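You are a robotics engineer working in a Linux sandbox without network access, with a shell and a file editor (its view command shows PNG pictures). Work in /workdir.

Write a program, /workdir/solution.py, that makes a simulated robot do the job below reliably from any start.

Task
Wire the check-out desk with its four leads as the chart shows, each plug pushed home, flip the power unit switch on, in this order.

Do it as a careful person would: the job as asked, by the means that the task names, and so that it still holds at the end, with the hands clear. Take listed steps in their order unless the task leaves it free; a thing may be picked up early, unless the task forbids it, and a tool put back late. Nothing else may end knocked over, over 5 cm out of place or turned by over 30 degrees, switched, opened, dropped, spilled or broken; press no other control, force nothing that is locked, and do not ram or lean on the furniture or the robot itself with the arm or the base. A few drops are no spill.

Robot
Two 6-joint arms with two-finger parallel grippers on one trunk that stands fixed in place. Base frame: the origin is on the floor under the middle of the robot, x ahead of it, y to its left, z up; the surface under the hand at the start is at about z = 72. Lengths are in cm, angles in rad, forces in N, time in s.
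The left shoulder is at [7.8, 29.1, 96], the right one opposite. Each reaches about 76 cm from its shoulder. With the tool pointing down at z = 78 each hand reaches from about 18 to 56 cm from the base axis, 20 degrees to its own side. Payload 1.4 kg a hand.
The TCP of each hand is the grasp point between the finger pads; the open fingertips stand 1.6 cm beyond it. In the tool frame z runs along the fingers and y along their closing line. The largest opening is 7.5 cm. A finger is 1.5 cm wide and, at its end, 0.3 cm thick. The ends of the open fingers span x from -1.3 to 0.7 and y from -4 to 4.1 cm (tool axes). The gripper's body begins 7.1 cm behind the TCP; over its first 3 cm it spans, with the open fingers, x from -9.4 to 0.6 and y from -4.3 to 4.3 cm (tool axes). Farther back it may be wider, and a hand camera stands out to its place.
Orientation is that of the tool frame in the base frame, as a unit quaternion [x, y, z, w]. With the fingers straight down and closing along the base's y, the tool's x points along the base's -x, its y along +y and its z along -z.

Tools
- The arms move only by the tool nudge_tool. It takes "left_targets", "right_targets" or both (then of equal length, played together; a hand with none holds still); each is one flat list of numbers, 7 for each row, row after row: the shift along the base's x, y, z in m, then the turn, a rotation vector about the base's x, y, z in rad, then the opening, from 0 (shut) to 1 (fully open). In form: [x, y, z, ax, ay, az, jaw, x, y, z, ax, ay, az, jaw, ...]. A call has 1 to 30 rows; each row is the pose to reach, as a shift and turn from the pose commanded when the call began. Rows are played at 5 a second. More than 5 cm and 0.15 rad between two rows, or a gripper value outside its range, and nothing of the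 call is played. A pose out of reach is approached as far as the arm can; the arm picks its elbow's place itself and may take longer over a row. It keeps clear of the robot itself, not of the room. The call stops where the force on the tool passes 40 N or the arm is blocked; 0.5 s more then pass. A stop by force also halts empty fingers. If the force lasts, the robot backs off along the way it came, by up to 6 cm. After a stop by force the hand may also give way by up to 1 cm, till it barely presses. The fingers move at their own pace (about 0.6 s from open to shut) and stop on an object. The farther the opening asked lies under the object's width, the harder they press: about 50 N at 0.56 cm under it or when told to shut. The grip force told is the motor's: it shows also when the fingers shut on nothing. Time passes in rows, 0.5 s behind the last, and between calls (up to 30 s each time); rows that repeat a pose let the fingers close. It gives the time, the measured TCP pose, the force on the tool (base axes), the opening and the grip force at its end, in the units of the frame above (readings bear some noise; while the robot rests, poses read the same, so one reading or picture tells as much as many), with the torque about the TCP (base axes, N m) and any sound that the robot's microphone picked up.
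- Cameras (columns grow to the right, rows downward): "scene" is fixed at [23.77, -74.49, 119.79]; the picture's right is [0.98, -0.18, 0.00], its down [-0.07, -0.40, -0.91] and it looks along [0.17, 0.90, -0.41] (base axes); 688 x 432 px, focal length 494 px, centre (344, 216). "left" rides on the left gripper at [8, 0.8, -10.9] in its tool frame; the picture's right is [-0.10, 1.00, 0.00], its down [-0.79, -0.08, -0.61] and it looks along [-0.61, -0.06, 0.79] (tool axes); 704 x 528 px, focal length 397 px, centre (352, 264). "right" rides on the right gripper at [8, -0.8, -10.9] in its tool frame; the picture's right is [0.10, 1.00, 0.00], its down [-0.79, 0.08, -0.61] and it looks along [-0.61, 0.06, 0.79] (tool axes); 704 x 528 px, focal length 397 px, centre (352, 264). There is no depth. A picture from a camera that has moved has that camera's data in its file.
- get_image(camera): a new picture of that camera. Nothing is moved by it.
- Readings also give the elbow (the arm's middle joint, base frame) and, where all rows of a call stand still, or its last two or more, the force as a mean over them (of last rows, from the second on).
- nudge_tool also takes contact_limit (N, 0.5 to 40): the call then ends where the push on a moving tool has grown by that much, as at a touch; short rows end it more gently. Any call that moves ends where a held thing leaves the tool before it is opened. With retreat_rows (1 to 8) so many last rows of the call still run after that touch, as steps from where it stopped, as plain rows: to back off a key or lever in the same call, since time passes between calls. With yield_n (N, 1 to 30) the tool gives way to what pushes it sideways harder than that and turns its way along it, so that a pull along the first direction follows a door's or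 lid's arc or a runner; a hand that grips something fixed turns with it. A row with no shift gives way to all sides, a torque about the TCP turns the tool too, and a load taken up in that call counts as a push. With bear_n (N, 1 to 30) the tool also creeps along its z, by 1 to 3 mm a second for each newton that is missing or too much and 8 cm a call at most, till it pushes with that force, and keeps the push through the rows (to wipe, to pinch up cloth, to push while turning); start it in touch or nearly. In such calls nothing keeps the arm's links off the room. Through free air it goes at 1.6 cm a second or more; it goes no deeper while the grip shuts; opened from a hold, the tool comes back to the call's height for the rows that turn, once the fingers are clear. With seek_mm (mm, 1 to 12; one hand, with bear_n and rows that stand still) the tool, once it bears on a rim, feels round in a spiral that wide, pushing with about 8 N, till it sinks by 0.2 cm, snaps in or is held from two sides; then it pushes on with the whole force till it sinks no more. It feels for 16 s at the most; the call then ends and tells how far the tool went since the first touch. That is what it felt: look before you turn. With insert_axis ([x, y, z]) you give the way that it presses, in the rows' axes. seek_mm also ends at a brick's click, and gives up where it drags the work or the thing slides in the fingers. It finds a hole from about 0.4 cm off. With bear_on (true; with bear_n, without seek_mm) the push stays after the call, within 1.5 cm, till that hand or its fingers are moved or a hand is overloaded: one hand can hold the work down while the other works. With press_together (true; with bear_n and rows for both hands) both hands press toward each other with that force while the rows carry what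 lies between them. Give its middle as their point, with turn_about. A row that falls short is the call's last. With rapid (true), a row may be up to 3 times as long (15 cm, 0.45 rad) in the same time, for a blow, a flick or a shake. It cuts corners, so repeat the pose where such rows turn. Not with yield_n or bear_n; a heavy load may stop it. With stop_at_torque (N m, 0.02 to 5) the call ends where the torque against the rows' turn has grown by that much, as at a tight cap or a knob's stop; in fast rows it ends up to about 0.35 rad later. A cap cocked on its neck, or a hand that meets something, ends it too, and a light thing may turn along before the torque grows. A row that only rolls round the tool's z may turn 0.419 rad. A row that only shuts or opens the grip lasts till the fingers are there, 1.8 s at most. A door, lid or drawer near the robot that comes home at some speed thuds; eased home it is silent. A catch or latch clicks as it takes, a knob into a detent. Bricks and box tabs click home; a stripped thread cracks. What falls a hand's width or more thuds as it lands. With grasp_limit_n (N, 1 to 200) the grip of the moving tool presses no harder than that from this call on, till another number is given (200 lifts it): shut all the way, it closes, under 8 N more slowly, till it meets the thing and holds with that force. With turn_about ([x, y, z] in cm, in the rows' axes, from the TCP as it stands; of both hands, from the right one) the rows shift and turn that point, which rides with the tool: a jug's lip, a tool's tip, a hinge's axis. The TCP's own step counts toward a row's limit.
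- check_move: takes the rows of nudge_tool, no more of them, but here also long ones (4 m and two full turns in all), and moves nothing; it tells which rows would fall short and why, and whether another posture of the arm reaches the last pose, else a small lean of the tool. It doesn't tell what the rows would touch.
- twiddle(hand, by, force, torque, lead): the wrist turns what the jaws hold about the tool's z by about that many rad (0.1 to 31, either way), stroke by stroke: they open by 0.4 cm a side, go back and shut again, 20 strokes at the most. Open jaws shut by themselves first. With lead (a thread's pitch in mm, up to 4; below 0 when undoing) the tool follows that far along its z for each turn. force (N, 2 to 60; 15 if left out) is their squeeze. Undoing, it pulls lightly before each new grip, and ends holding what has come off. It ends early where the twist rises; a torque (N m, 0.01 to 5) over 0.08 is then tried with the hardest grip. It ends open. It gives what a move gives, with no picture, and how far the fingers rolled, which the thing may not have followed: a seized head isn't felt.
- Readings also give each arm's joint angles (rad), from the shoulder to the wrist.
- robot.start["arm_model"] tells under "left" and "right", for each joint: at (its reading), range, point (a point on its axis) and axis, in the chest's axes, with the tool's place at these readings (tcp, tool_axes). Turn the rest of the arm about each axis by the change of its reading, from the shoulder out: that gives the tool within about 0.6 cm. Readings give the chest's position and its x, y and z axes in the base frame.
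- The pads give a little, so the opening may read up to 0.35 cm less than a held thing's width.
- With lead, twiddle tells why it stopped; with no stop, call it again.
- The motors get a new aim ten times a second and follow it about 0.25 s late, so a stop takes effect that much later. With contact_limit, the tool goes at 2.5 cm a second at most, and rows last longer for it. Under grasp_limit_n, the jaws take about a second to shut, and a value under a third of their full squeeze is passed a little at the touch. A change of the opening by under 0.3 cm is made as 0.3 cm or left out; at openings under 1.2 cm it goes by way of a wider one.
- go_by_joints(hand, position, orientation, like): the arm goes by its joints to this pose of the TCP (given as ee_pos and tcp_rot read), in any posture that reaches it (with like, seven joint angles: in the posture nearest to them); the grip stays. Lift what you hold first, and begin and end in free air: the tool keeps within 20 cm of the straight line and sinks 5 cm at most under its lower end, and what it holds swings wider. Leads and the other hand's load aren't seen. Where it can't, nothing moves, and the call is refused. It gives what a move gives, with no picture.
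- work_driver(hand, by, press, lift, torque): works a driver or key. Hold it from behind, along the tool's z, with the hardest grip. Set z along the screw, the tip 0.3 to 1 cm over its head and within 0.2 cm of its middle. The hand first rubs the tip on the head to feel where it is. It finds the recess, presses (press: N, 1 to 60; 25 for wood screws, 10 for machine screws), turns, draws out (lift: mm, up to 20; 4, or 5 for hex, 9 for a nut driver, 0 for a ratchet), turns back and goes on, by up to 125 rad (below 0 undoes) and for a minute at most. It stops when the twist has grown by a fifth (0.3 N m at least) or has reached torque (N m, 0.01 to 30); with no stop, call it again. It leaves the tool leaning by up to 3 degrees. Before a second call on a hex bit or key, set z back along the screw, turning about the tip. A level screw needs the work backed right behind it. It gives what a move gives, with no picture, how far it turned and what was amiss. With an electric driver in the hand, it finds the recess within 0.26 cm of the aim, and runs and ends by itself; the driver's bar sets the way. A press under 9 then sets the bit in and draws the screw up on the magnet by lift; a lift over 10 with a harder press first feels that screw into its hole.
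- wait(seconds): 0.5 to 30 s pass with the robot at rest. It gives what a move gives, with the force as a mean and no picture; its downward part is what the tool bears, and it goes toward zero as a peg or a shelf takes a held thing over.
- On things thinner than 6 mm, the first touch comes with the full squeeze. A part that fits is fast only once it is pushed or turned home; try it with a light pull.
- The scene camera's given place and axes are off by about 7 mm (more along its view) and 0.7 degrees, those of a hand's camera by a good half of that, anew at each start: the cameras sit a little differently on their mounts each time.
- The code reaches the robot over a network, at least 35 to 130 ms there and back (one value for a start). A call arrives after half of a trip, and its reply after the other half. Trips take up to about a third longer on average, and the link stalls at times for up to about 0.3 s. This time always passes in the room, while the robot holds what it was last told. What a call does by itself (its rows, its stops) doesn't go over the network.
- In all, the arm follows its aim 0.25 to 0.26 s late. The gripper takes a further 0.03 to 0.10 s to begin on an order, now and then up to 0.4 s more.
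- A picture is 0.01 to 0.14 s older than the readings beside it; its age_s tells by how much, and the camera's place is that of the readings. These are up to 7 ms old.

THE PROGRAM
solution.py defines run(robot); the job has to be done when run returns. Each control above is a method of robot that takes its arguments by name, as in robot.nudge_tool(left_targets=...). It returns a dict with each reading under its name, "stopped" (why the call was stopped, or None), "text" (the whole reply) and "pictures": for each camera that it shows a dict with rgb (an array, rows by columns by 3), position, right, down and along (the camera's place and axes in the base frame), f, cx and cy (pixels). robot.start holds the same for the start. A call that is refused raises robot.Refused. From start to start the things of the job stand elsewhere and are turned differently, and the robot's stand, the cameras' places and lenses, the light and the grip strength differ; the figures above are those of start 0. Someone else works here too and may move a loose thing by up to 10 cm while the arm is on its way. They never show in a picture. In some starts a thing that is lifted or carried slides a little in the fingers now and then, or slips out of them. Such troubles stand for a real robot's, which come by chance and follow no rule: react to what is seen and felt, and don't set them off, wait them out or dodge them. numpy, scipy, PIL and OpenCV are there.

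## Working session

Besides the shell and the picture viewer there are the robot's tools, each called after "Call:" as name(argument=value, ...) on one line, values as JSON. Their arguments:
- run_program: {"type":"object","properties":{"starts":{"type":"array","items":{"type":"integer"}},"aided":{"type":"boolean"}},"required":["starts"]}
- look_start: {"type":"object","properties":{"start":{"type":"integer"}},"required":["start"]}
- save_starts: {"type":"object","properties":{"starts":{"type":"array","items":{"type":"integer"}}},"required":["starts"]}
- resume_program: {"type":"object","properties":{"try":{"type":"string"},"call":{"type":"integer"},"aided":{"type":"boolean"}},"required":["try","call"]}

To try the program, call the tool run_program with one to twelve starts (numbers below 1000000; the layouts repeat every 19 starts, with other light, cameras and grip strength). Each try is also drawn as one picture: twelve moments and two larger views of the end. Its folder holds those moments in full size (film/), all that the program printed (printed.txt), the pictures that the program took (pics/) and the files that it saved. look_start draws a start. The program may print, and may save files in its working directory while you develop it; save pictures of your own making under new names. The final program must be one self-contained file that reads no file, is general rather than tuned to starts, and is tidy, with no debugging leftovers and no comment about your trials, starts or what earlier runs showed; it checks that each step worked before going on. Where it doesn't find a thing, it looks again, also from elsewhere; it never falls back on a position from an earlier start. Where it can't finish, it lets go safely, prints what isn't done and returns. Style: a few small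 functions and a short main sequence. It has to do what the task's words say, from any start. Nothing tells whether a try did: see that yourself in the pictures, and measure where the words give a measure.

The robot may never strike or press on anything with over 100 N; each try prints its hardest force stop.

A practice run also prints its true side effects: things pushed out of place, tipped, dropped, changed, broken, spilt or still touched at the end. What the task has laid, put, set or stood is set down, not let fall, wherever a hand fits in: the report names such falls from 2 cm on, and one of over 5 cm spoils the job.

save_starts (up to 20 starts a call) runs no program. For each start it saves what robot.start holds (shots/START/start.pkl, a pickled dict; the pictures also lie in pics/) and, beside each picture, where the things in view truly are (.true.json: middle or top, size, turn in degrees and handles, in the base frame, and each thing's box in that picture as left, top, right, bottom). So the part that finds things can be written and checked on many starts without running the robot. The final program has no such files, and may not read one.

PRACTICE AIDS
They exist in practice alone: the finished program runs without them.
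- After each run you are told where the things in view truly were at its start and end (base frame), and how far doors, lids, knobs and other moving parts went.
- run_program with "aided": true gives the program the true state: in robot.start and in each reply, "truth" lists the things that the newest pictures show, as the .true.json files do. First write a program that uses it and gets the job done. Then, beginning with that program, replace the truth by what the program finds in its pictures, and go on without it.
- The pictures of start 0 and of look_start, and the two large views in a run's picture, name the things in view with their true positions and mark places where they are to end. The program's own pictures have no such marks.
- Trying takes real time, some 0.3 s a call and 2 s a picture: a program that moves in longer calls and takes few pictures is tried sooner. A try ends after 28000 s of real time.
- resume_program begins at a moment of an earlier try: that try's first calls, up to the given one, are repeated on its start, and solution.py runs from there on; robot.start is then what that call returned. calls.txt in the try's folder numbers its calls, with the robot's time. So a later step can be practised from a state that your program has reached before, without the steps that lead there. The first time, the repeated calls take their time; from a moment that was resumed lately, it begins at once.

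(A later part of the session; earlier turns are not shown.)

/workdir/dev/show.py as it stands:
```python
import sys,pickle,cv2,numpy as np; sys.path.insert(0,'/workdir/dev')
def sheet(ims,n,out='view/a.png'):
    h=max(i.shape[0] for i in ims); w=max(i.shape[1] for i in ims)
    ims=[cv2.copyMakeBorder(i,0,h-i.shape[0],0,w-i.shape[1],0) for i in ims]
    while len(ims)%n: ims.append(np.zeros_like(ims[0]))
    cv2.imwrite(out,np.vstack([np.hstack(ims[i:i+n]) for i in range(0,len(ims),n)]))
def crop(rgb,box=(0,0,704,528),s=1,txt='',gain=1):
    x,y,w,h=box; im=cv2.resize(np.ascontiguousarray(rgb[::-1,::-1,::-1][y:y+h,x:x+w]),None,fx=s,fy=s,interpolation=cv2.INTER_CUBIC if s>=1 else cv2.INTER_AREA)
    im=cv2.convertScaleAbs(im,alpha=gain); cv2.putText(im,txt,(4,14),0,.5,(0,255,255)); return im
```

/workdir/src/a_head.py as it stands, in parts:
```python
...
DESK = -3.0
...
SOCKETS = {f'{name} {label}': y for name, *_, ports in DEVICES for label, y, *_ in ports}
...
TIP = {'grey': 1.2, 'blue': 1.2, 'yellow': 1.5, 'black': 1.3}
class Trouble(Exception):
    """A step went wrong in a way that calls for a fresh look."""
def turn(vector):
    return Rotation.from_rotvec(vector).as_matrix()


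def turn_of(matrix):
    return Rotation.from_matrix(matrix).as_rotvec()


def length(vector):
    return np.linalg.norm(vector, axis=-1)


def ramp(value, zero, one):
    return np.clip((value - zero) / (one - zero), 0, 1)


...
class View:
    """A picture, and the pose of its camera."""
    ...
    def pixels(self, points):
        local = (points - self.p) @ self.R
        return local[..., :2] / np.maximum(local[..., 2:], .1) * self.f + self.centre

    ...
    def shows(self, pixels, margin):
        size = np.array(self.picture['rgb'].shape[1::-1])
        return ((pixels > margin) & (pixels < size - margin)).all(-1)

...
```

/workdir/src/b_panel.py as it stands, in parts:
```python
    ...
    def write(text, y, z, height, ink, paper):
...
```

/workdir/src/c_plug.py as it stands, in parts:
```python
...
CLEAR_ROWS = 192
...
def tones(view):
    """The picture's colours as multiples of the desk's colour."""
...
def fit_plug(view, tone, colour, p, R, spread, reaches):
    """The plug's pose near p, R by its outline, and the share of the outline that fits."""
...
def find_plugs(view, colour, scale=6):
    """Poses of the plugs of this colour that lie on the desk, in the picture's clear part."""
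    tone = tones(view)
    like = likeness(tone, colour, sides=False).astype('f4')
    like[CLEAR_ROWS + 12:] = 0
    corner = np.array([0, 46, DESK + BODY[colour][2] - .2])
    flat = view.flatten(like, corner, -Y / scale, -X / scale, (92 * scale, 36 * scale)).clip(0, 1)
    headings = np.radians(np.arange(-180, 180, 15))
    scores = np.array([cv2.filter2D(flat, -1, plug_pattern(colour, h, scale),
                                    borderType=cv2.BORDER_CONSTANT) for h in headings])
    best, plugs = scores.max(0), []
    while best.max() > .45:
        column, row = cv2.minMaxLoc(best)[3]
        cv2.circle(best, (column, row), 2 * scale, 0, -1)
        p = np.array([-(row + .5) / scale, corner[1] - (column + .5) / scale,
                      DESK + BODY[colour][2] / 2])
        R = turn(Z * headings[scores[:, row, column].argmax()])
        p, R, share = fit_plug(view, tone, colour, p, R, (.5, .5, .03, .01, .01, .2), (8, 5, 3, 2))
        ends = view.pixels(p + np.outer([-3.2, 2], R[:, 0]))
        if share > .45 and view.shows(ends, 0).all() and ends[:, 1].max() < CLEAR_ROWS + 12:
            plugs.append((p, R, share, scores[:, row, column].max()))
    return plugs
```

View /workdir/view/a.png

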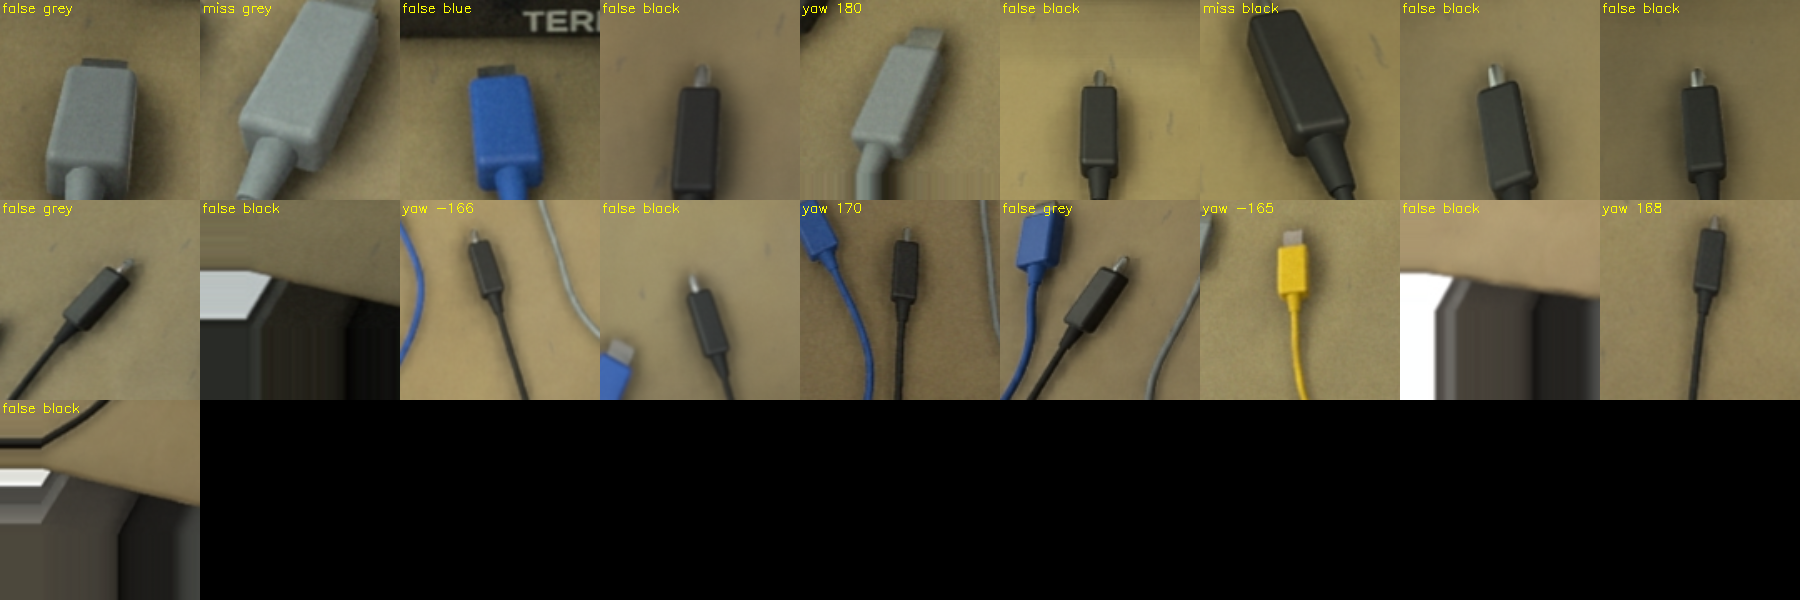

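```bash
cd /workdir; python - <<'E'
s=open('src/c_plug.py').read()
s=s.replace("while best.max() > .45:","while best.max() > .6:").replace("2 * scale, 0, -1)","int(2.4 * scale), 0, -1)").replace("(92 * scale, 36 * scale)","(92 * scale, 32 * scale)")
s=s.replace("""        ends = view.pixels(p + np.outer([-3.2, 2], R[:, 0]))
        if share > .45 and view.shows(ends, 0).all() and ends[:, 1].max() < CLEAR_ROWS + 12:
""","""        ends = view.pixels(p + np.outer([-1, 1], R[:, 0]) * [[[3.3]], [[2]]])
        if (share > .45 and p[0] > -30 and view.shows(ends[0], 0).all()
                and ends[1, :, 1].max() < CLEAR_ROWS + 6):
""")
open('src/c_plug.py','w').write(s)
E
cat > src/d_arm.py <<'E'
# ---------------------------------------------------------------- the arms

JOINTS = [0, 1, 3, 4, 5, 6]
STIFFNESS = np.array([80, 80, 80, 10, 10, 10.])
# how far each joint's aim must lead it, backward and forward, to overcome its friction
FRICTION = np.radians([[-.45, -1.6, -.9, -.9, -.4, -.6], [.45, 1.1, .9, .75, .4, .7]])
FULL_GAP = 7.5
FINGERTIP = np.array([.6, 0, 1.55])


def hand_turn(tilt, heading=0.):
    """The tool's axes with the fingers tilted by degrees from straight down toward a heading."""
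    return turn(Z * heading) @ turn(-Y * np.radians(tilt)) @ np.diag([-1., 1, -1])


def camera_of(picture):
    axes = np.c_[picture['right'], picture['down'], picture['along']]
    return np.array(picture['position'], float), Rotation.from_matrix(axes).as_matrix()


class Chain:
    """An arm's kinematics in the base frame."""

    def __init__(self, start, side):
        model, chest = start['arm_model'][side], np.array(start['chest position'])
        self.zero = np.array(model['at'])[JOINTS]
        self.points = np.array(model['point'])[JOINTS] + chest
        axes = np.array(model['axis'])[JOINTS]
        self.axes = axes / length(axes)[:, None]
        self.tcp = np.array(model['tcp']) + chest
        self.tool = Rotation.from_matrix(np.array(model['tool_axes']).T).as_matrix()

    def forward(self, q, offset=np.zeros(3)):
        """Place and axes of a point of the tool, and their Jacobian."""
        R, shift, axes, points = np.eye(3), np.zeros(3), [], []
        for axis, point, angle in zip(self.axes, self.points, q - self.zero):
            axes.append(R @ axis)
            points.append(R @ point + shift)
            step = turn(axis * angle)
            shift, R = shift + R @ (point - step @ point), R @ step
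        p = R @ (self.tcp + self.tool @ offset) + shift
        return p, R @ self.tool, np.c_[np.cross(axes, p - points), axes].T

    def inverse(self, p, R, q):
        for _ in range(40):
            at, axes, jacobian = self.forward(q)
            error = np.r_[p - at, turn_of(R @ axes.T)]
            if abs(error).max() < 1e-5:
                return q
            step = np.linalg.solve(jacobian, error)
            q = q + step / max(1, abs(step).max() / .3)
        raise Trouble('out of reach')


class Arm:
    """One arm, with a running estimate of its joints' errors and of the desk's place."""

    def __init__(self, robot, side):
        self.robot, self.side, self.chain = robot, side, Chain(robot.start, side)
        self.read(robot.start)
        self.aim, self.seen_at, self.opening = self.q, self.q, FULL_GAP
        p, R, _ = self.chain.forward(self.q)
        eye, axes = camera_of(robot.start['pictures'][side])
        self.eye, self.eye_axes = R.T @ (eye - p), R.T @ axes
        self.read_eye = self.eye
        self.errors, self.desk = np.zeros(6), None
        self.doubt = np.diag(np.r_[np.radians([1, 1.5, 1.5, 3, 2, 2]), 3, 3, 1] ** 2)

    def read(self, reply):
        def reading(name):
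            return np.array(reply[f'{self.side}_{name}'], float)

        axes = Rotation.from_quat(reading('tcp_rot')).as_matrix()
        self.q = self.chain.inverse(reading('ee_pos'), axes, reading('joint angles')[JOINTS])
        self.force, self.gap = reading('ft_force'), float(reading('finger_gap'))

    def pose(self, offset=np.zeros(3)):
        p, R, _ = self.chain.forward(self.q + self.errors, offset)
        return p - self.desk, R

    def joints_for(self, p, R):
        return self.chain.inverse(p + self.desk, R, self.q + self.errors) - self.errors

    def view(self, picture):
        p, R = self.pose(self.eye)
        return View(picture, p, R @ self.eye_axes)

    def sensitivity(self):
        jacobian = self.chain.forward(self.q + self.errors, self.eye)[2]
        return np.c_[jacobian, -np.eye(6)[:, :3]]

    def locate(self, picture, reach):
        H = self.sensitivity()
        return locate(self.view(picture), H @ self.doubt @ H.T, reach)

    def learn(self, change, left_over, support):
        """Take a located picture into the estimate."""
        H = self.sensitivity()
        before = H @ self.doubt @ H.T
        gain = self.doubt @ H.T @ np.linalg.inv(before)
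        target = self.view({'f': 1, 'cx': 0, 'cy': 0}).moved(change)
        for _ in range(3):
            self.errors, self.desk = self.errors + (gain @ change)[:6], self.desk + (gain @ change)[6:]
            now = self.view(target.picture)
            change = np.r_[target.p - now.p, turn_of(target.R @ now.R.T)]
        self.doubt = self.doubt - gain @ (before - left_over) @ gain.T

    def picture(self):
        reply = self.robot.get_image(camera=self.side)
        self.truth = reply.get('truth')  # dbg
        picture = reply['pictures'][self.side]
        eye, axes = camera_of(picture)
        R = axes @ self.eye_axes.T
        self.q = self.chain.inverse(eye - R @ self.read_eye, R, self.q)
        return picture

    def look(self, tag=''):
        """A new view, placed by the panels as far as they show."""
        picture = self.picture()
        drift = np.radians(.1) + .005 * length(self.q - self.seen_at)
        self.doubt = self.doubt + np.diag(np.r_[np.full(6, drift), .003, .003, .003] ** 2)
        self.seen_at = self.q
        fits = [self.locate(picture, 0)]
        if fits[0] is None or fits[0][2] < 15:
            fits.append(self.locate(picture, 3))
        best = max(filter(None, fits), key=lambda fit: fit[2], default=None)
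        self.support = best[2] if best else 0
        before = self.pose()[0]  # dbg
        if best:
            self.learn(*best)
        say(' look', self.side[0], tag, self.support, 'tcp', self.pose()[0], 'surprise', self.pose()[0] - before)  # dbg
        keep(self, tag, self.view(picture))  # dbg
        return self.view(picture)

    def rows(self, aims, opening, stride):
        """Rows that lead from the present aim through these aims in joint angles."""
        first_p, first_R, _ = self.chain.forward(self.aim)
        last_p, last_R, rows = first_p, first_R, []
        for aim in aims:
            p, R, _ = self.chain.forward(aim)
            twist = turn_of(R @ last_R.T)
            count = int(max(length(p - last_p) / stride, length(twist) / .12)) + 1
            for part in np.arange(1, count + 1) / count:
                rows.append([*(last_p + (p - last_p) * part - first_p) / 100,
                             *turn_of(turn(twist * part) @ last_R @ first_R.T), opening / FULL_GAP])
            last_p, last_R = p, R
        return rows

    def send(self, aim, opening=None, stride=3., hold=2, **options):
        """Move the arm's aim along a straight line."""
        opening = self.opening if opening is None else opening
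        rows = self.rows([aim], opening, stride)
        rows += rows[-1:] * hold
        q0 = self.q  # dbg
        reply = self.robot.nudge_tool(**{f'{self.side}_targets': np.ravel(rows).tolist()}, **options)
        self.read(reply)
        self.aim, self.opening = aim, opening
        moved(self, reply, q0)  # dbg
        return reply

    def go(self, p, R, opening=None, stride=3., hold=2):
        """Bring the tool to a pose, with each joint's aim ahead by its friction."""
        q = self.joints_for(p, R)
        way = q - self.q
        aim = np.where(abs(way) > np.radians(.04), q + np.where(way > 0, FRICTION[1], FRICTION[0]),
                       self.q + .7 * (self.aim - self.q))
        return self.send(aim, opening, stride, hold)

    def find_desk(self):
        """Try places for the desk until the panels agree with one."""
        picture, best = self.picture(), None
        for x, y in sorted(itertools.product(range(40, 57, 3), range(-10, 31, 5)),
                           key=lambda at: length(np.subtract(at, (47, 10)))):
            self.desk = np.array([x, y, 75.])
            fit = self.locate(picture, 4)
            if fit and fit[2] >= 12 and (best is None or fit[2] > best[0][2]):
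                best = fit, self.desk
            if best and best[0][2] >= 22:
                break
        if best:
            self.desk = best[1]
            self.learn(*best[0])
        return best is not None

    def find_fingers(self, views):
        """Correct the camera's place on the hand by the tips of the open fingers in these views."""
        greys = [cv2.cvtColor(view.picture['rgb'], cv2.COLOR_RGB2GRAY) for view in views]
        grey = np.max(greys, 0).astype('f4')
        view = View(views[0].picture, self.eye, self.eye_axes)
        tips = FINGERTIP + np.outer([-3.85, 3.85], Y)
        rays = [view.R @ np.r_[(lowest_dark(grey, pixel) - view.centre) / view.f, 1]
                for pixel in view.pixels(tips)]
        ranges = np.linalg.lstsq(np.c_[rays[0], -rays[1]], tips[0] - tips[1], rcond=None)[0]
        seen = self.eye + ranges[:, None] * rays
        shift = tips.mean(0) - seen.mean(0)
        say('fingers', self.side, shift, seen[0] - seen[1])  # dbg
        if length(shift) > 1.6 or length(seen[0] - seen[1] - tips[0] + tips[1]) > .35:
            return False
        self.eye = self.eye + shift
        self.desk = self.desk + self.pose()[1] @ shift
        self.doubt = self.doubt + np.diag(np.r_[np.radians(np.full(6, .5)), .4, .4, .4] ** 2)
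        return True


def lowest_dark(grey, near):
    """The end of the dark finger that reaches into the picture from its last rows."""
    left, top = near.round().astype(int) - 48
    window = cv2.GaussianBlur(grey[top:top + 120, left:left + 96], (0, 0), .7)
    level = (np.percentile(window[100:], 12) + np.median(window[:20])) / 2
    dark = cv2.resize(window, None, fx=4, fy=4, interpolation=cv2.INTER_CUBIC) < level
    dark = cv2.morphologyEx(dark.astype('u1'), cv2.MORPH_OPEN, np.ones((5, 5)))
    labels = cv2.connectedComponents(dark)[1]
    finger = np.bincount(labels[-30:].ravel(), dark[-30:].ravel()).argmax()
    rows, columns = np.nonzero(labels == finger)
    return np.array([columns[rows < rows.min() + 8].mean() + .5, rows.min()]) / 4 - .5 + (left, top)


E
cat > src/dbg.py <<'E'
import pickle, time
np.set_printoptions(precision=2, suppress=True, linewidth=220)
LOG = []; TXT = open('log.txt', 'w')
def say(*a): print(*[round(float(x), 2) if isinstance(x, (float, np.floating)) else x for x in a], file=TXT, flush=True)
def save(): pickle.dump(LOG, open('log.pkl', 'wb'))
def keep(arm, tag, view):
    LOG.append(('look', arm.side, dict(tag=tag, pic=view.picture, p=view.p, R=view.R, q=arm.q, aim=arm.aim, truth=arm.truth, gap=arm.gap, tool=arm.pose(), errors=arm.errors, desk=arm.desk, support=arm.support, load=getattr(arm, 'load', None))))
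    say('   #%d' % sum(l[0] == 'look' for l in LOG[:-1]))  if 0 else None
def moved(arm, rep, q0):
    LOG.append(('move', arm.side, dict(q0=q0, q=arm.q, aim=arm.aim, rep={k: v for k, v in rep.items() if k != 'pictures'})))
    extra = [l for l in rep['text'].split('\n') if not l.startswith(('left_', 'right_', 'chest', 't:', 'left joints allow', 'right joints allow'))]
    say(arm.side[0], rep['t'], 'at', arm.pose()[0] if arm.desk is not None else '', 'e', np.degrees(arm.aim - arm.q), 'F', arm.force, 'gap', arm.gap, rep['stopped'] or '', *extra)

E
cat > src/x1.py <<'E'
def setup(robot):
    arms = {}
    for side, s in (('left', 1), ('right', -1)):
        arm = arms[side] = Arm(robot, side)
        assert arm.find_desk()
        say(side, arm.desk, np.degrees(arm.errors))
        views = []
        for y in (12, 21, 30):
            arm.go(np.array([31, 0, 0]) - arm.desk * X + [0, s * y - (side == 'right') * 4, 11], hand_turn(-5)); views.append(arm.look('cal'))
        assert arm.find_fingers(views)
        arm.go(np.array([-15, s * 30, 14]), hand_turn(15)); arm.look('rest')
    return arms
def truth_plugs(robot, arm, colour):
    T = robot.start['truth']; sw = [t for t in T if 'switch' in t['name']][0]['centre']
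    off = np.array([sw[0] - 4.3, sw[1] + 37.5, 75])
    return sorted([(np.array(t['centre']) - off, np.radians(t['yaw'] + 90)) for t in T if t['name'] == colour + ' plug'], key=lambda t: t[0][1])
def grasp_pose(p, heading, tilt=30):
    R = hand_turn(tilt, heading); tip = p - turn(Z * heading)[:, 0] * .7; tip[2] = DESK + .15
    return tip - R @ FINGERTIP, R
def heading_of(R): return np.arctan2(R[1, 0], R[0, 0])
def take(arm, colour, p, heading):
    for i in range(2):
        G, R = grasp_pose(p, heading); arm.go(G + 6 * Z, R, 3.4)
        v = arm.look('hover'); F = find_plugs(v, colour); say('  found', [(f[0], f[2]) for f in F])
        p, PR, *_ = min(F, key=lambda f: length(f[0] - p)); heading = heading_of(PR)
    G, R = grasp_pose(p, heading)
    arm.go(G + 2 * Z, R); arm.look('above')
    arm.go(G + .4 * Z, R, stride=1); arm.look('around')
    arm.go(G, R, stride=1); v = arm.look('low'); say('  G', G)
    arm.send(arm.aim, 0, hold=3); v = arm.look('shut')
    tp, tR = arm.pose()
    p0 = p + tR[:, 1] * ((tp - p) @ tR[:, 1])
    p1, R1, share = fit_plug(v, tones(v), colour, p0, PR, (.3, .2, .05, .02, .02, .03), (6, 4, 2, 2))
    arm.load = colour, tR.T @ (p1 - tp), tR.T @ R1
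    say('  held', p1, share, arm.load[1], np.degrees(turn_of(arm.load[2] @ hand_turn(30))))
    arm.go(G + 3 * Z, R, stride=1); inhand(arm, arm.look('lifted'))
def inhand(arm, v):
    colour, lp, lR = arm.load; tp, tR = arm.pose()
    p1, R1, share = fit_plug(v, tones(v), colour, tp + tR @ lp, tR @ lR, (.3, .05, .3, .02, .1, .02), (6, 4, 2, 2))
    say('   inhand', share, R1.T @ (p1 - tp - tR @ lp), np.degrees(turn_of((tR @ lR).T @ R1)), 'tip', tip_of(arm), 'seen', p1 + R1[:, 0] * (1.6 + TIP[colour]), np.degrees(turn_of(R1)))
def tip_local(arm):
    colour, lp, lR = arm.load; return lp + lR[:, 0] * (1.6 + TIP[colour])
def tip_of(arm): return arm.pose(tip_local(arm))[0]
def tool_for(arm, tip):
    R = arm.load[2].T; return tip - R @ tip_local(arm), R
def push(arm, tip, F, **k):
    q = arm.joints_for(*tool_for(arm, tip)); J = arm.chain.forward(q + arm.errors, tip_local(arm))[2][:3] / 100
    d = J.T @ F / STIFFNESS
    way = np.linalg.solve(arm.chain.forward(q + arm.errors)[2], [1, 0, 0, 0, 0, 0])
    return arm.send(q + d + np.where(way > 0, FRICTION[1], FRICTION[0]) * ramp(abs(way), 0, .01), stride=1, **k)
def run(robot):
    try:
        arms = setup(robot); arm = arms['right']; colour = 'yellow'
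        take(arm, colour, *truth_plugs(robot, arm, colour)[0])
        S = Y * SOCKETS['ROUTER LAN']
        for d in (2, 1, .6, .4, .3, .3, .3, .3):
            arm.go(*tool_for(arm, S - d * X), stride=2); inhand(arm, arm.look('front'))
        for d, F in ((0, 0), (.3, 0), (.6, 0), (.9, 2), (1.2, 4), (1.5, 8), (1.5, 12), (1.5, 16), (1.5, 20), (1.5, 0)):
            say('push', d, F); push(arm, S + d * X, F * X); inhand(arm, arm.look('push'))
            say([t['centre'] for t in arm.truth if t['name'] == colour + ' plug'])
        arm.send(arm.q, 3.4); arm.look('open'); p, R = arm.pose(); arm.go(p + [-3, 0, 5], R); arm.look('away')
    finally: save()
E
cat > mk.sh <<'E'
#!/bin/bash
cd /workdir/src; cat a_head.py dbg.py b_panel.py c_plug.py d_arm.py "$@" > ../solution.py
E
chmod +x mk.sh; ./mk.sh x1.py; python dev/t7.py
```

```text
miss 0 grey [-12.2  -2.4  -2.4] 16.0
miss 8 black [-7.7 -1.3 -2.4] 18.0
miss 2 black [-14.5   0.6  -2.4] 44.0
yaw 5 black -166.26694187976378
miss 6 black [-16.1   3.5  -2.4] 44.0
yaw 7 black 169.29283107482956
miss 7 black [-18.    0.6  -2.4] 45.0
yaw 11 black 167.6724534597197
0.5947269345377828
grey 31 [[-0.87, -0.59, -0.54, -0.48, -0.44], [-0.16, -0.06, 0.02, 0.08, 0.11], [-0.72, -0.52, -0.13, 0.4, 1.79], [0.52, 0.82, 0.88, 0.98, 0.98], [1.02, 1.03, 1.1, 1.15, 1.18]]
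yellow 42 [[-0.44, -0.41, -0.35, -0.32, -0.26], [-0.28, -0.03, 0.09, 0.21, 0.3], [-1.38, -0.66, 0.17, 1.42, 2.81], [0.56, 0.81, 0.95, 0.98, 1.0], [0.91, 1.03, 1.08, 1.15, 1.16]]
blue 48 [[-0.61, -0.57, -0.53, -0.5, -0.41], [-0.42, -0.02, 0.05, 0.14, 0.21], [-0.89, -0.68, -0.05, 0.62, 1.57], [0.75, 0.96, 1.0, 1.0, 1.0], [0.95, 1.04, 1.08, 1.15, 1.17]]
black 36 [[-1.57, -0.57, -0.51, -0.47, -0.46], [-0.17, -0.12, 0.04, 0.15, 0.2], [-166.27, -0.47, 0.1, 0.76, 169.29], [0.48, 0.74, 1.0, 1.0, 1.0], [0.62, 0.69, 1.02, 1.1, 1.14]]
```

Call:
run_program(starts=[0], aided=true)

```text
start 0: the program ran to its end; ended at 67 s after 72 calls; force stops 0; side effects: none; picture: runs/006_start0/film.png
truly, at the start (base frame, cm): grey lead middle [27.1, -11.0, 72.2]; grey plug middle [37.8, 7.6, 72.6], turned -83.0 degrees; grey plug middle [42.1, -26.1, 72.6], turned -83.0 degrees; blue lead middle [35.5, 21.9, 72.3]; blue plug middle [42.9, 32.1, 72.6], turned -83.0 degrees; blue plug middle [45.1, 13.7, 72.6], turned -83.0 degrees; yellow lead middle [30.4, -14.8, 72.3]; yellow plug middle [35.5, -3.3, 72.7], turned -70.0 degrees; yellow plug middle [41.7, -20.3, 72.7], turned -70.0 degrees; black lead middle [27.4, 31.6, 72.2]; black plug middle [44.1, 45.3, 72.6], turned -104.0 degrees; black plug middle [36.0, 11.8, 72.6], turned -104.0 degrees; power unit switch middle [53.5, -27.5, 78.3], turned to -14.0 degrees (shut -14.0, open 14.0)
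truly, at the end (base frame, cm): grey lead middle [27.1, -11.0, 72.2]; grey plug middle [37.8, 7.6, 72.6], turned -83.0 degrees; grey plug middle [42.1, -26.1, 72.6], turned -83.0 degrees; blue lead middle [35.5, 21.9, 72.3]; blue plug middle [42.9, 32.1, 72.6], turned -83.0 degrees; blue plug middle [45.1, 13.7, 72.6], turned -83.0 degrees; yellow lead middle [33.6, -6.9, 72.9]; yellow plug middle [36.2, -0.7, 72.7], turned -98.0 degrees; yellow plug middle [48.0, -10.2, 74.9], turned -90.0 degrees; black lead middle [27.4, 31.6, 72.2]; black plug middle [44.1, 45.3, 72.6], turned -104.0 degrees; black plug middle [36.0, 11.8, 72.6], turned -104.0 degrees; power unit switch middle [53.5, -27.5, 78.3], turned to -14.0 degrees (shut -14.0, open 14.0)
truly, parts that move: power unit switch turns from -14 (shut) to 14 (open) degrees: -14 at the start, -14 to -14 on the way, -14 at the end
```

```bash
cd /workdir; cut -c1-200 runs/006_start0/log.txt | tail -n +22
```

```text
 look r hover 43 tcp [ -8.91 -30.84   4.36] surprise [-0.11  0.    0.02]
  found [(array([ -7.93, -30.26,  -2.29]), np.float64(0.7974683544303798))]
r 20.6 at [ -8.82 -30.53   4.94] e [ 0.28 -1.22  0.64 -0.65 -0.51 -0.46] F [ 4.8  0.3 -2.2] gap 3.37 
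 look r hover 46 tcp [ -8.77 -30.74   4.91] surprise [ 0.08 -0.22 -0.04]
  found [(array([ -7.94, -30.26,  -2.28]), np.float64(0.825))]
r 22.3 at [ -9.38 -30.69   0.31] e [ 0.45  0.61  0.29 -0.67 -0.28  0.58] F [ 0.7 -1.8  2. ] gap 3.37 
 look r above 43 tcp [ -9.34 -30.74   0.36] surprise [ 0.   -0.05  0.04]
r 24.0 at [ -8.85 -30.52  -0.92] e [ 0.42  0.81 -0.77 -0.85  0.52  0.47] F [-3.6 -2.8  3.2] gap 3.37 
 look r around 40 tcp [ -8.85 -30.5   -0.91] surprise [-0.01  0.04  0.01]
r 25.6 at [ -8.78 -30.71  -1.12] e [-0.17  1.31  0.58 -0.43  0.53 -0.69] F [-1.3  1.1  8.6] gap 3.37 
 look r low 40 tcp [ -8.82 -30.49  -1.1 ] surprise [-0.01  0.18  0.05]
  G [ -8.84 -30.59  -1.21]
r 27.4 at [ -8.77 -30.55  -1.07] e [-0.27  1.31  0.66 -0.54  0.32 -0.5 ] F [-0.4  0.6  6.2] gap 1.7 
 look r shut 36 tcp [ -8.78 -30.54  -1.1 ] surprise [ 0.01 -0.04 -0.01]
  held [ -7.89 -30.19  -2.26] 0.82 [-0.24  0.02  1.48] [ 0.92  0.64 -0.02]
r 29.8 at [ -8.45 -30.57   2.26] e [-0.29 -0.91 -0.88  1.08  0.31 -0.63] F [-0.8  0.3 -3.9] gap 1.7 
 look r lifted 40 tcp [ -8.55 -30.5    2.16] surprise [-0.07  0.09 -0.09]
   inhand 0.76 [ 0.1   0.03 -0.05] [ 0.11 -0.54 -0.02] tip [ -4.74 -29.08   1.02] seen [ -4.65 -29.02   1.  ] [-0.65 -0.89 20.08]
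r 32.3 at [ -6.29 -20.07   1.08] e [ 0.23  1.16 -1.21  0.92  0.76  0.72] F [-4.3 -3.5  1.8] gap 1.7 
 look r front 24 tcp [ -6.29 -20.24   1.01] surprise [ 0.01 -0.16 -0.06]
   inhand 0.84 [ 0.09  0.04 -0.04] [-0.02 -0.52  0.74] tip [ -2.24 -20.19  -0.15] seen [ -2.15 -20.11  -0.16] [ 0.05 -0.35  0.87]
r 33.7 at [ -5.07 -20.44   1.17] e [-0.25  1.25 -1.12  0.78 -0.41 -0.42] F [-6.3 -2.9  1.6] gap 1.7 
 look r front 20 tcp [ -5.18 -20.24   1.17] surprise [-0.07  0.2   0.02]
   inhand 0.89 [ 0.08  0.04 -0.04] [-0.02 -0.46  0.7 ] tip [ -1.12 -20.2    0.02] seen [ -1.04 -20.13   0.01] [-0.15 -0.55  0.74]
r 35.1 at [ -4.72 -20.34   1.13] e [-0.4   1.23 -1.23  0.99 -0.41 -0.43] F [-6.3 -2.4  1.9] gap 1.7 
 look r front 17 tcp [ -4.77 -20.35   1.13] surprise [-0.02  0.   -0.  ]
   inhand 0.91 [ 0.11  0.04 -0.05] [-0.09 -0.48  0.64] tip [ -0.7  -20.31  -0.01] seen [ -0.6  -20.23  -0.04] [-0.34 -0.62  0.7 ]
r 36.5 at [ -4.54 -20.28   1.13] e [-0.51  1.12 -0.96  0.62 -0.52 -0.25] F [-5.1 -2.3  1.7] gap 1.7 
 look r front 17 tcp [ -4.57 -20.29   1.13] surprise [0.01 0.01 0.01]
   inhand 0.91 [ 0.11  0.04 -0.06] [-0.05 -0.51  0.79] tip [ -0.51 -20.25  -0.02] seen [ -0.4  -20.16  -0.05] [-0.4  -0.51  0.8 ]
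r 37.9 at [ -4.35 -20.23   1.24] e [-0.48  1.17 -0.75  0.14 -0.4  -0.37] F [-4.1 -1.3  1.6] gap 1.7 
 look r front 17 tcp [ -4.39 -20.25   1.21] surprise [-0.02 -0.01 -0.01]
   inhand 0.86 [ 0.09  0.04 -0.05] [ 0.15 -0.52  0.37] tip [ -0.33 -20.21   0.05] seen [ -0.24 -20.15   0.03] [-0.06 -0.45  0.53]
r 39.3 at [ -4.59 -20.34   1.04] e [-0.51  1.16  0.57 -0.99 -0.45  0.74] F [-0.1  0.8  1.2] gap 1.7 
 look r front 17 tcp [ -4.58 -20.37   1.03] surprise [0.01 0.   0.01]
   inhand 0.91 [ 0.13  0.04 -0.06] [ 0.09 -0.65  0.71] tip [ -0.53 -20.33  -0.14] seen [ -0.41 -20.24  -0.17] [-0.21 -0.39  0.82]
r 40.8 at [ -4.34 -20.2    1.18] e [-0.44  1.1  -0.79 -0.74 -0.31  0.57] F [-3.4 -2.3  1.8] gap 1.7 
 look r front 17 tcp [ -4.36 -20.23   1.17] surprise [-0.03 -0.02 -0.03]
   inhand 0.89 [ 0.08  0.04 -0.04] [ 0.01 -0.41  0.6 ] tip [ -0.31 -20.19   0.01] seen [ -0.23 -20.12  -0.  ] [ 0.13 -0.35  0.51]
r 42.3 at [ -4.21 -20.19   1.21] e [-0.29  0.68 -0.35 -0.87  0.39 -0.65] F [-1.9 -0.5  1. ] gap 1.7 
 look r front 17 tcp [ -4.25 -20.18   1.21] surprise [-0.02  0.05 -0.02]
   inhand 0.81 [ 0.03  0.04 -0.01] [ 0.5  -0.16  0.55] tip [ -0.19 -20.14   0.07] seen [ -0.16 -20.07   0.07] [ 0.76 -0.41  0.46]
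push 0 0
r 43.7 at [ -4.13 -20.35   1.22] e [-0.35  1.34 -1.11  0.65 -0.08 -0.23] F [-6.3 -2.8  1.5] gap 1.7 
 look r push 16 tcp [ -4.11 -20.39   1.26] surprise [ 0.02 -0.03  0.04]
   inhand 0.85 [ 0.06  0.04 -0.03] [ 0.27 -0.35  0.73] tip [ -0.05 -20.34   0.1 ] seen [  0.   -20.26   0.09] [ 0.14 -0.3   0.85]
[[35.5, -2.0, 72.7], [46.4, -10.3, 75.1]]
push 0.3 0
r 45.1 at [ -3.87 -20.3    1.15] e [-0.45  1.25 -1.18  0.82 -0.17 -0.39] F [-5.9 -2.6  1.9] gap 1.7 
 look r push 16 tcp [ -3.86 -20.32   1.15] surprise [ 0.01  0.   -0.02]
   inhand 0.89 [ 0.1   0.04 -0.05] [-0.04 -0.51  0.73] tip [  0.19 -20.27  -0.01] seen [  0.29 -20.19  -0.03] [-0.24 -0.46  0.88]
[[35.7, -1.7, 72.7], [46.6, -10.3, 75.0]]
push 0.6 0
r 46.5 at [ -3.59 -20.35   1.1 ] e [-0.43  1.19 -1.15  0.71 -0.22 -0.35] F [-5.2 -2.1  1.6] gap 1.7 
 look r push 14 tcp [ -3.61 -20.35   1.12] surprise [-0.    0.    0.03]
   inhand 0.85 [ 0.13  0.04 -0.07] [-0.22 -0.55  0.8 ] tip [  0.45 -20.31  -0.04] seen [  0.58 -20.22  -0.08] [-0.48 -0.46  0.91]
[[35.7, -1.7, 72.7], [46.9, -10.3, 75.0]]
push 0.9 2
r 48.1 at [ -3.39 -20.36   1.14] e [-0.75  1.05 -1.7  -2.03  0.7  -0.47] F [-7.8 -2.6  2.4] gap 1.7 
 look r push 13 tcp [ -3.49 -20.32   1.12] surprise [-0.07  0.04 -0.04]
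   inhand 0.86 [ 0.08  0.04 -0.04] [ 0.07 -0.39  0.87] tip [  0.56 -20.27  -0.06] seen [  0.65 -20.18  -0.08] [-0.15 -0.02  1.1 ]
[[36.2, -0.7, 72.7], [47.0, -10.3, 75.0]]
push 1.2 4
r 50.0 at [ -3.25 -20.33   1.14] e [-1.15  0.88 -2.32 -4.7   1.59 -0.54] F [-12.1  -2.3   3.1] gap 1.7 
 look r push 13 tcp [ -3.35 -20.31   1.13] surprise [-0.08  0.04 -0.02]
   inhand 0.86 [ 0.13  0.04 -0.06] [-0.32 -0.34  0.7 ] tip [  0.7  -20.26  -0.07] seen [  0.83 -20.18  -0.11] [-0.64  0.26  0.98]
[[36.2, -0.7, 72.7], [47.1, -10.3, 75.0]]
push 1.5 8
r 52.0 at [ -2.87 -20.31   1.17] e [-1.68  0.41 -3.55 -9.14  3.33 -0.58] F [-15.2  -3.    2.5] gap 1.7 
 look r push 13 tcp [ -3.01 -20.31   1.12] surprise [-0.12  0.01 -0.04]
   inhand 0.89 [ 0.05  0.04 -0.02] [-0.15 -0.13  0.89] tip [  1.04 -20.26  -0.06] seen [  1.09 -20.17  -0.07] [-0.31  0.25  1.14]
[[36.2, -0.7, 72.7], [47.5, -10.3, 75.0]]
push 1.5 12
r 54.1 at [ -2.76 -20.33   1.2 ] e [ -2.18  -0.18  -4.4  -14.05   5.09  -0.52] F [-19.9  -2.7   1.6] gap 1.7 
 look r push 13 tcp [ -2.91 -20.31   1.12] surprise [-0.12  0.04 -0.07]
   inhand 0.9 [ 0.04  0.03 -0.02] [-0.15  0.13  0.78] tip [  1.14 -20.25  -0.06] seen [  1.18 -20.18  -0.08] [-0.3   0.42  1.01]
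[[36.2, -0.7, 72.7], [47.6, -10.3, 75.0]]
push 1.5 16
r 56.1 at [ -2.72 -20.34   1.2 ] e [ -2.73  -0.71  -5.53 -18.71   6.79  -0.53] F [-21.5  -2.2   1. ] gap 1.7 
 look r push 13 tcp [ -2.87 -20.31   1.11] surprise [-0.13  0.04 -0.04]
   inhand 0.84 [ 0.06  0.04 -0.02] [-0.24 -0.6   0.88] tip [  1.18 -20.25  -0.05] seen [  1.24 -20.17  -0.04] [-0.38 -0.4   1.09]
[[36.2, -0.7, 72.7], [47.6, -10.3, 75.0]]
push 1.5 20
r 58.6 at [ -2.84 -20.13   0.98] e [ -3.36  -1.51  -6.68 -23.22   9.22  -0.47] F [-1.6 -0.7  0.7] gap 1.7 stopped in row 6 (right hand): the arm was blocked; the commanded pose is now the measured one
 look r push 12 tcp [ -2.46 -20.3    1.09] surprise [ 0.43 -0.16  0.14]
   inhand 0.9 [ 0.14  0.04 -0.08] [-0.12  0.02  0.71] tip [  1.6  -20.25  -0.05] seen [  1.74 -20.17  -0.13] [ 0.29 -0.14  0.71]
[[36.2, -0.7, 72.7], [48.0, -10.2, 75.0]]
push 1.5 0
r 63.0 at [ -2.81 -19.86   0.72] e [ -1.67  -4.03  10.09 -13.31  -1.71   0.58] F [2.1 0.6 4.8] gap 1.73 stopped in row 18 (right hand): the arm was blocked; the commanded pose is now the measured one 
 look r push 12 tcp [ -2.47 -20.23   0.88] surprise [ 0.26 -0.31  0.11]
   inhand 0.64 [0.09 0.05 0.02] [ 0.28 -4.23  0.7 ] tip [  1.44 -20.27  -0.7 ] seen [  1.54 -20.15  -0.46] [-5.59  1.91  1.91]
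[[36.2, -0.7, 72.7], [48.0, -10.3, 74.8]]
r 64.7 at [ -3.3  -19.63   0.58] e [ -1.35  -4.87   9.57 -12.14  -0.44   0.09] F [-5.7 -5.1  0.7] gap 3.43  stops so far: 2
 look r open 14 tcp [ -3.34 -19.6    0.56] surprise [-0.02  0.06 -0.  ]
r 66.5 at [ -8.38 -19.19   4.34] e [ -1.62  -8.36   9.54 -11.06   0.34   0.92] F [-0.5 -0.5 -2.5] gap 3.43  stops so far: 2
 look r away 30 tcp [ -8.43 -19.13   4.23] surprise [ 0.    0.09 -0.09]
```

```bash
cd /workdir; head -21 runs/006_start0/log.txt | cut -c1-170; rm -f view/a.png; python - <<'E'
import sys; sys.path.insert(0,'dev')
from show import *
L=pickle.load(open('runs/006_start0/log.pkl','rb'))
M=[d for k,s,d in L if k=='move']
print(M[-4]['rep']['text']); print(M[-4]['rep'].keys()); print({k for m in M for k in m['rep']})
V=[d for k,s,d in L if k=='look']
sheet([crop(V[i]['pic']['rgb'],(152,130,400,300),1.5,txt=V[i]['tag']) for i in(-13,-8,-5,-4,-2,-1)],3)
E
tail -12 runs/006_start0/calls.txt | cut -c1-200
```

```text
left [48.71 10.34 74.72] [-0.33  0.34  0.33  2.41  1.51  1.35]
l 2.2 at [-17.94  12.18  10.63] e [-0.35  1.03 -0.   -0.15 -0.63 -0.58] F [-0.4 -1.5  2.6] gap 7.51 
 look l cal 20 tcp [-17.66  11.99  10.77] surprise [ 0.26 -0.2   0.13]
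l 4.2 at [-17.5   21.17  11.07] e [-0.12 -1.1   0.38 -0.32  0.33 -0.36] F [ 6.3 -0.8  0.6] gap 7.51 
 look l cal 19 tcp [-17.42  21.02  10.97] surprise [ 0.05 -0.17 -0.07]
l 6.4 at [-17.29  30.07  10.93] e [-0.05  1.07 -1.14  0.63  0.57 -0.5 ] F [-5.5 -1.8 -0.7] gap 7.51 
 look l cal 27 tcp [-17.1   30.07  10.91] surprise [ 0.14 -0.03 -0.  ]
fingers left [-0.04 -0.34  0.02] [ 0.03 -7.7   0.02]
l 8.4 at [-14.97  30.08  14.32] e [-0.43 -0.92  0.9  -0.97 -0.54 -0.4 ] F [ 4.5 -0.5  1.1] gap 7.51 
 look l rest 33 tcp [-15.25  30.1   14.16] surprise [-0.3  -0.01 -0.18]
right [49.32 10.2  74.65] [ 0.23 -0.5  -0.13  0.9  -0.9  -0.38]
r 10.9 at [-18.54 -16.33  10.41] e [-0.3   0.79 -0.18 -0.19 -0.5  -0.54] F [-2.  -0.7  1.5] gap 7.51 
 look r cal 22 tcp [-18.47 -16.51  10.35] surprise [ 0.1  -0.17 -0.04]
r 12.8 at [-18.49 -24.94  11.15] e [-0.45 -1.23  0.91 -0.68  0.26 -0.9 ] F [2.6 2.9 0.1] gap 7.51 
 look r cal 17 tcp [-18.48 -24.91  11.21] surprise [0.03 0.08 0.13]
r 14.8 at [-18.65 -34.07  11.08] e [-0.16 -1.01  0.46 -0.48  0.56 -0.68] F [ 3.2  2.  -0.9] gap 7.51 
 look r cal 21 tcp [-18.6  -34.03  11.13] surprise [0.05 0.08 0.05]
fingers right [-0.01 -0.12 -0.52] [-0.01 -7.7  -0.01]
r 16.6 at [-15.01 -29.83  14.31] e [ 0.34 -0.81  0.71 -0.75  0.79  0.78] F [ 3.9  0.7 -0.5] gap 7.51 
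 look r rest 30 tcp [-15.16 -30.06  14.21] surprise [-0.19 -0.18 -0.1 ]
r 18.9 at [ -8.81 -30.83   4.33] e [-0.3   0.66  0.48 -0.96 -0.44 -0.75] F [0.5 1.2 2.7] gap 3.37 
t: 58.6
left_ee_pos: [34.39, 40.69, 89.37]
left_tcp_rot: [0.016, 0.986, 0.013, 0.163]
left_ft_force: [0.1, 0.1, 0.9]
left_mean force: [1.87, 0.31, 0.1]
left_ft_torque: [0.01, -0.02, 0.0]
left_finger_gap: 7.51
left_grasp_force: 0.1
left_joint angles: [-0.36, 0.042, 0.0, 2.126, 0.66, 1.475, -0.377]
left_elbow: [8.9, 31.11, 122.42]
right_ee_pos: [47.56, -10.12, 76.14]
right_tcp_rot: [0.011, 0.962, 0.007, 0.273]
right_ft_force: [-1.6, -0.7, 0.7]
right_mean force: [-25.98, -2.56, -0.36]
right_ft_torque: [-0.1, 0.03, -0.05]
right_finger_gap: 1.7
right_grasp_force: 50.2
right_joint angles: [0.494, 0.712, 0.0, 1.834, 0.096, 1.817, 0.454]
right_elbow: [22.91, -20.9, 115.98]
right joints allow a turn about the tool's z of: [1.571, -2.618]
chest position: [-0.0, 0.0, 96.0]
chest axes: [[1.0, 0.0, 0.0001], [0.0, 1.0, 0.0], [-0.0001, 0.0, 1.0]]
heard: snap
stops so far: 1
stopped in row 6 (right hand): the arm was blocked; the commanded pose is now the measured one
dict_keys(['stopped', 'text', 't', 'left_ee_pos', 'left_tcp_rot', 'left_ft_force', 'left_mean force', 'left_ft_torque', 'left_finger_gap', 'left_grasp_force', 'left_joint angles', 'left_elbow', 'right_ee_pos', 'right_tcp_rot', 'right_ft_force', 'right_mean force', 'right_ft_torque', 'right_finger_gap', 'right_grasp_force', 'right_joint angles', 'right_elbow', "right joints allow a turn about the tool's z of", 'chest position', 'chest axes', 'heard', 'stops so far', 'stopped in row 6 (right hand)', 'truth'])
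{'chest position', 'right_elbow', 'chest axes', 't', 'left_joint angles', 'right_joint angles', 'left_elbow', 'left_ee_pos', 'heard', 'left_finger_gap', 'right_ft_torque', 'text', 'stops so far', 'left_ft_force', 'left_mean force', 'stopped in row 18 (right hand)', 'stopped', 'truth', 'stopped in row 6 (right hand)', 'left_tcp_rot', 'left_ft_torque', 'right_finger_gap', 'right_tcp_rot', "left joints allow a turn about the tool's z of", 'right_ee_pos', 'right_grasp_force', 'right_mean force', 'left_grasp_force', 'right_ft_force', "right joints allow a turn about the tool's z of"}
61 54.1 s nudge_tool
62 54.2 s get_image
63 56.1 s nudge_tool
64 56.2 s get_image
65 58.6 s nudge_tool
66 58.8 s get_image
67 63.0 s nudge_tool
68 63.1 s get_image
69 64.7 s nudge_tool
70 64.8 s get_image
71 66.5 s nudge_tool
72 66.6 s get_image
```

View /workdir/view/a.png

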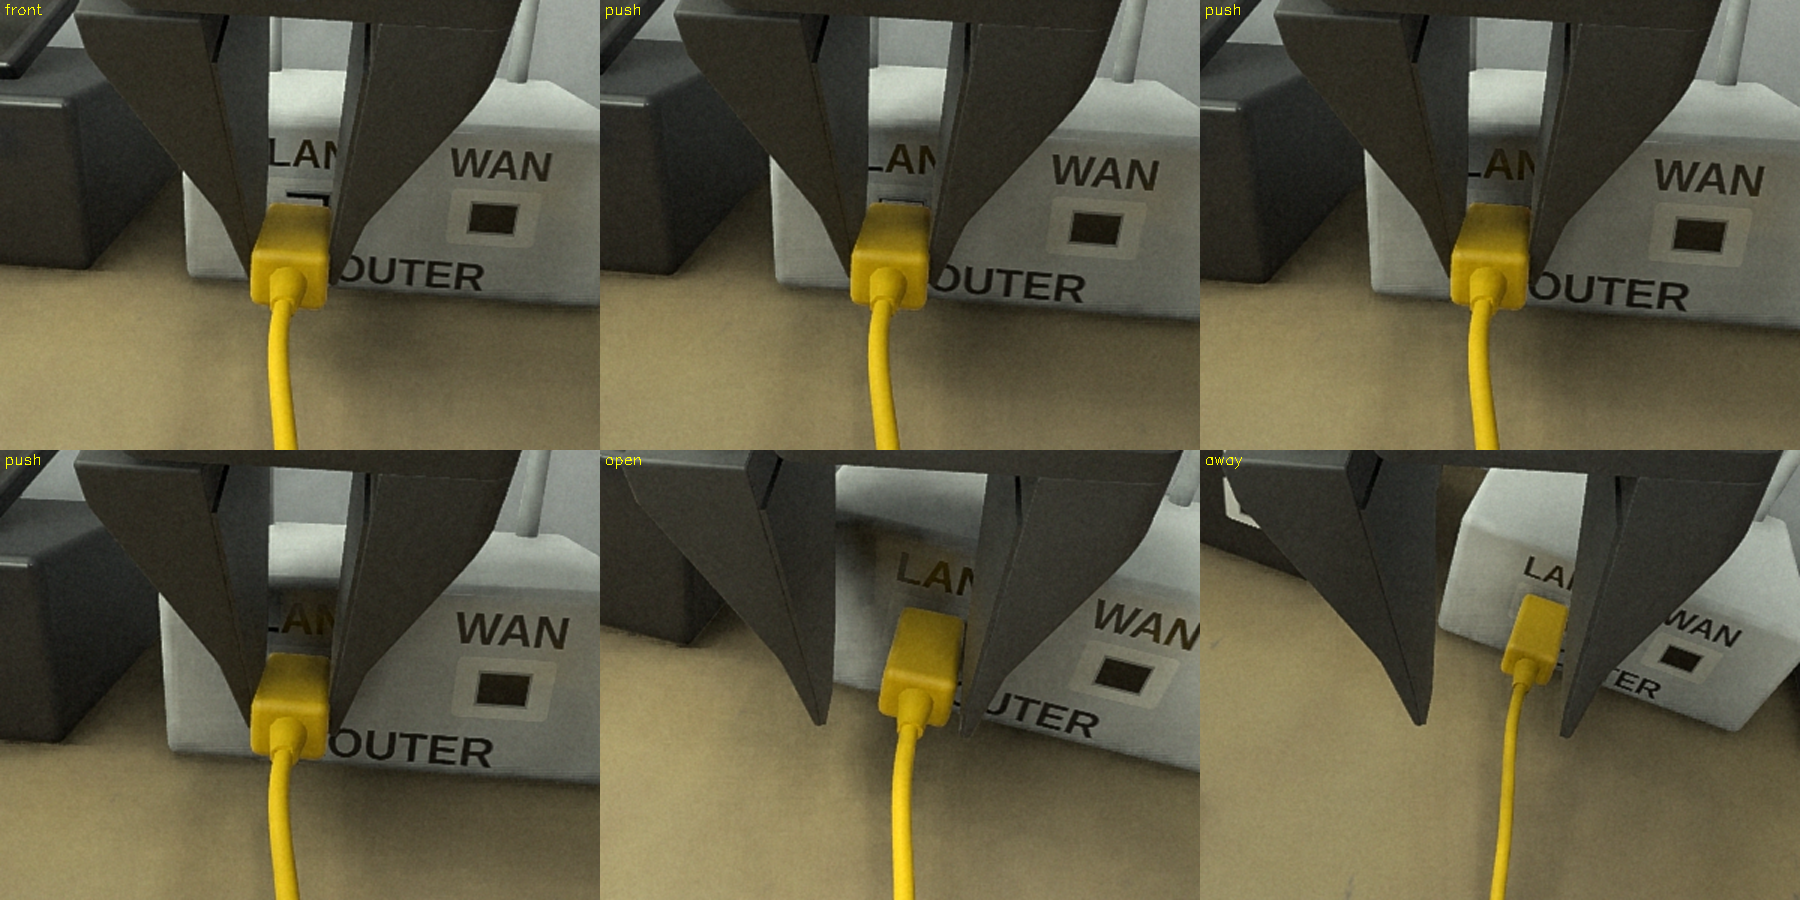

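```bash
cd /workdir; python - <<'E'
s=open('src/dbg.py').read()
s=s.replace("'right joints allow'))]","'right joints allow', 'stopped in', 'stops so'))]")
open('src/dbg.py','w').write(s)
s=open('src/d_arm.py').read()
s=s.replace("self.aim, self.opening = aim, opening\n","self.aim, self.opening = self.q if reply['stopped'] else aim, opening\n")
open('src/d_arm.py','w').write(s)
s=open('src/x1.py').read()
s=s[:s.index('def run(')]
s=s.replace("(.3, .05, .3, .02, .1, .02)","(.3, .1, .3, .02, .1, .03)")
s=s.replace("""np.degrees(turn_of(R1)))
def tip_local""","""np.degrees(turn_of(R1)))
    if update and share > .5:
        d = R1.T @ (p1 - tp - tR @ lp); w = turn_of((tR @ lR).T @ R1)
        arm.load = colour, lp + lR @ (d * [.3, 1, .3]), lR @ turn(w * [.5, .3, 1])
def tip_local""").replace("def inhand(arm, v):","def inhand(arm, v, update=False):")
s+='''
def trial(arm, colour, S):
    for d in (2, 1):
        arm.go(*tool_for(arm, S - d * X), stride=2); inhand(arm, arm.look('front'), True)
    for off in ([0, .15, 0], [0, -.28, 0], [0, 0, .15], [0, 0, .28], [0, 0, -.15], [0, 0, -.28], [0, 0, 0]):
        for d in (.9, .5, .3):
            arm.go(*tool_for(arm, S + off - d * X), stride=1); arm.look('near')
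        a = tip_of(arm) - S
        arm.go(*tool_for(arm, S + off + .1 * X), stride=1); arm.look('touch'); b = tip_of(arm) - S
        push(arm, S + off + .6 * X, 2 * X); v = arm.look('probe')
        say('RESULT', colour, off, 'before', a, 'touch', b, 'after', tip_of(arm) - S, arm.force); inhand(arm, v)
        if any(off):
            for k in range(4):
                arm.go(*tool_for(arm, S + off - (.9 + k) * X), stride=1)
                if tip_of(arm)[0] < -.5: break
    for F in (4, 6, 8, 10, 12, 14, 16, 18, 20, 24, 30):
        r = push(arm, S + TIP[colour] * X, F * X); v = arm.look('push'); say('RESULT push', F, tip_of(arm) - S, arm.force, r.get('heard'), r['stopped'])
        if r['stopped'] or r.get('heard'): break
    arm.send(arm.q); inhand(arm, arm.look('rest'))
def leave(arm):
    arm.send(arm.q, 3.4); arm.look('open'); p, R = arm.pose(); arm.go(p + [-3, 0, 6], R); arm.look('away')
def run(robot):
    try:
        arms = setup(robot)
        arm = arms['right']; take(arm, 'yellow', *truth_plugs(robot, arm, 'yellow')[0]); S = Y * SOCKETS['ROUTER LAN']; trial(arm, 'yellow', S)
        say('BLOCK'); push(arm, S + 1.6 * X, 30 * X, hold=0); arm.send(arm.q)
        say('BEAR'); arm.send(arm.aim, hold=15, bear_n=30, insert_axis=[1, 0, 0]); arm.look('bear')
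        arms['left'].look(); arm = arms['left']
        take(arm, 'blue', *truth_plugs(robot, arm, 'blue')[1]); trial(arm, 'blue', Y * SOCKETS['PRINTER USB']); leave(arm)
        take(arm, 'black', *truth_plugs(robot, arm, 'black')[0]); trial(arm, 'black', Y * SOCKETS['TERMINAL DC IN']); leave(arm)
    finally: save()
'''
s=s.replace("        arms['left'].look(); arm = arms['left']","        leave(arm); arm.go(np.array([-15, -32, 14]), hand_turn(15)); arm = arms['left']")
open('src/x2.py','w').write(s)
E
./mk.sh x2.py
```

```text
(no output)
```

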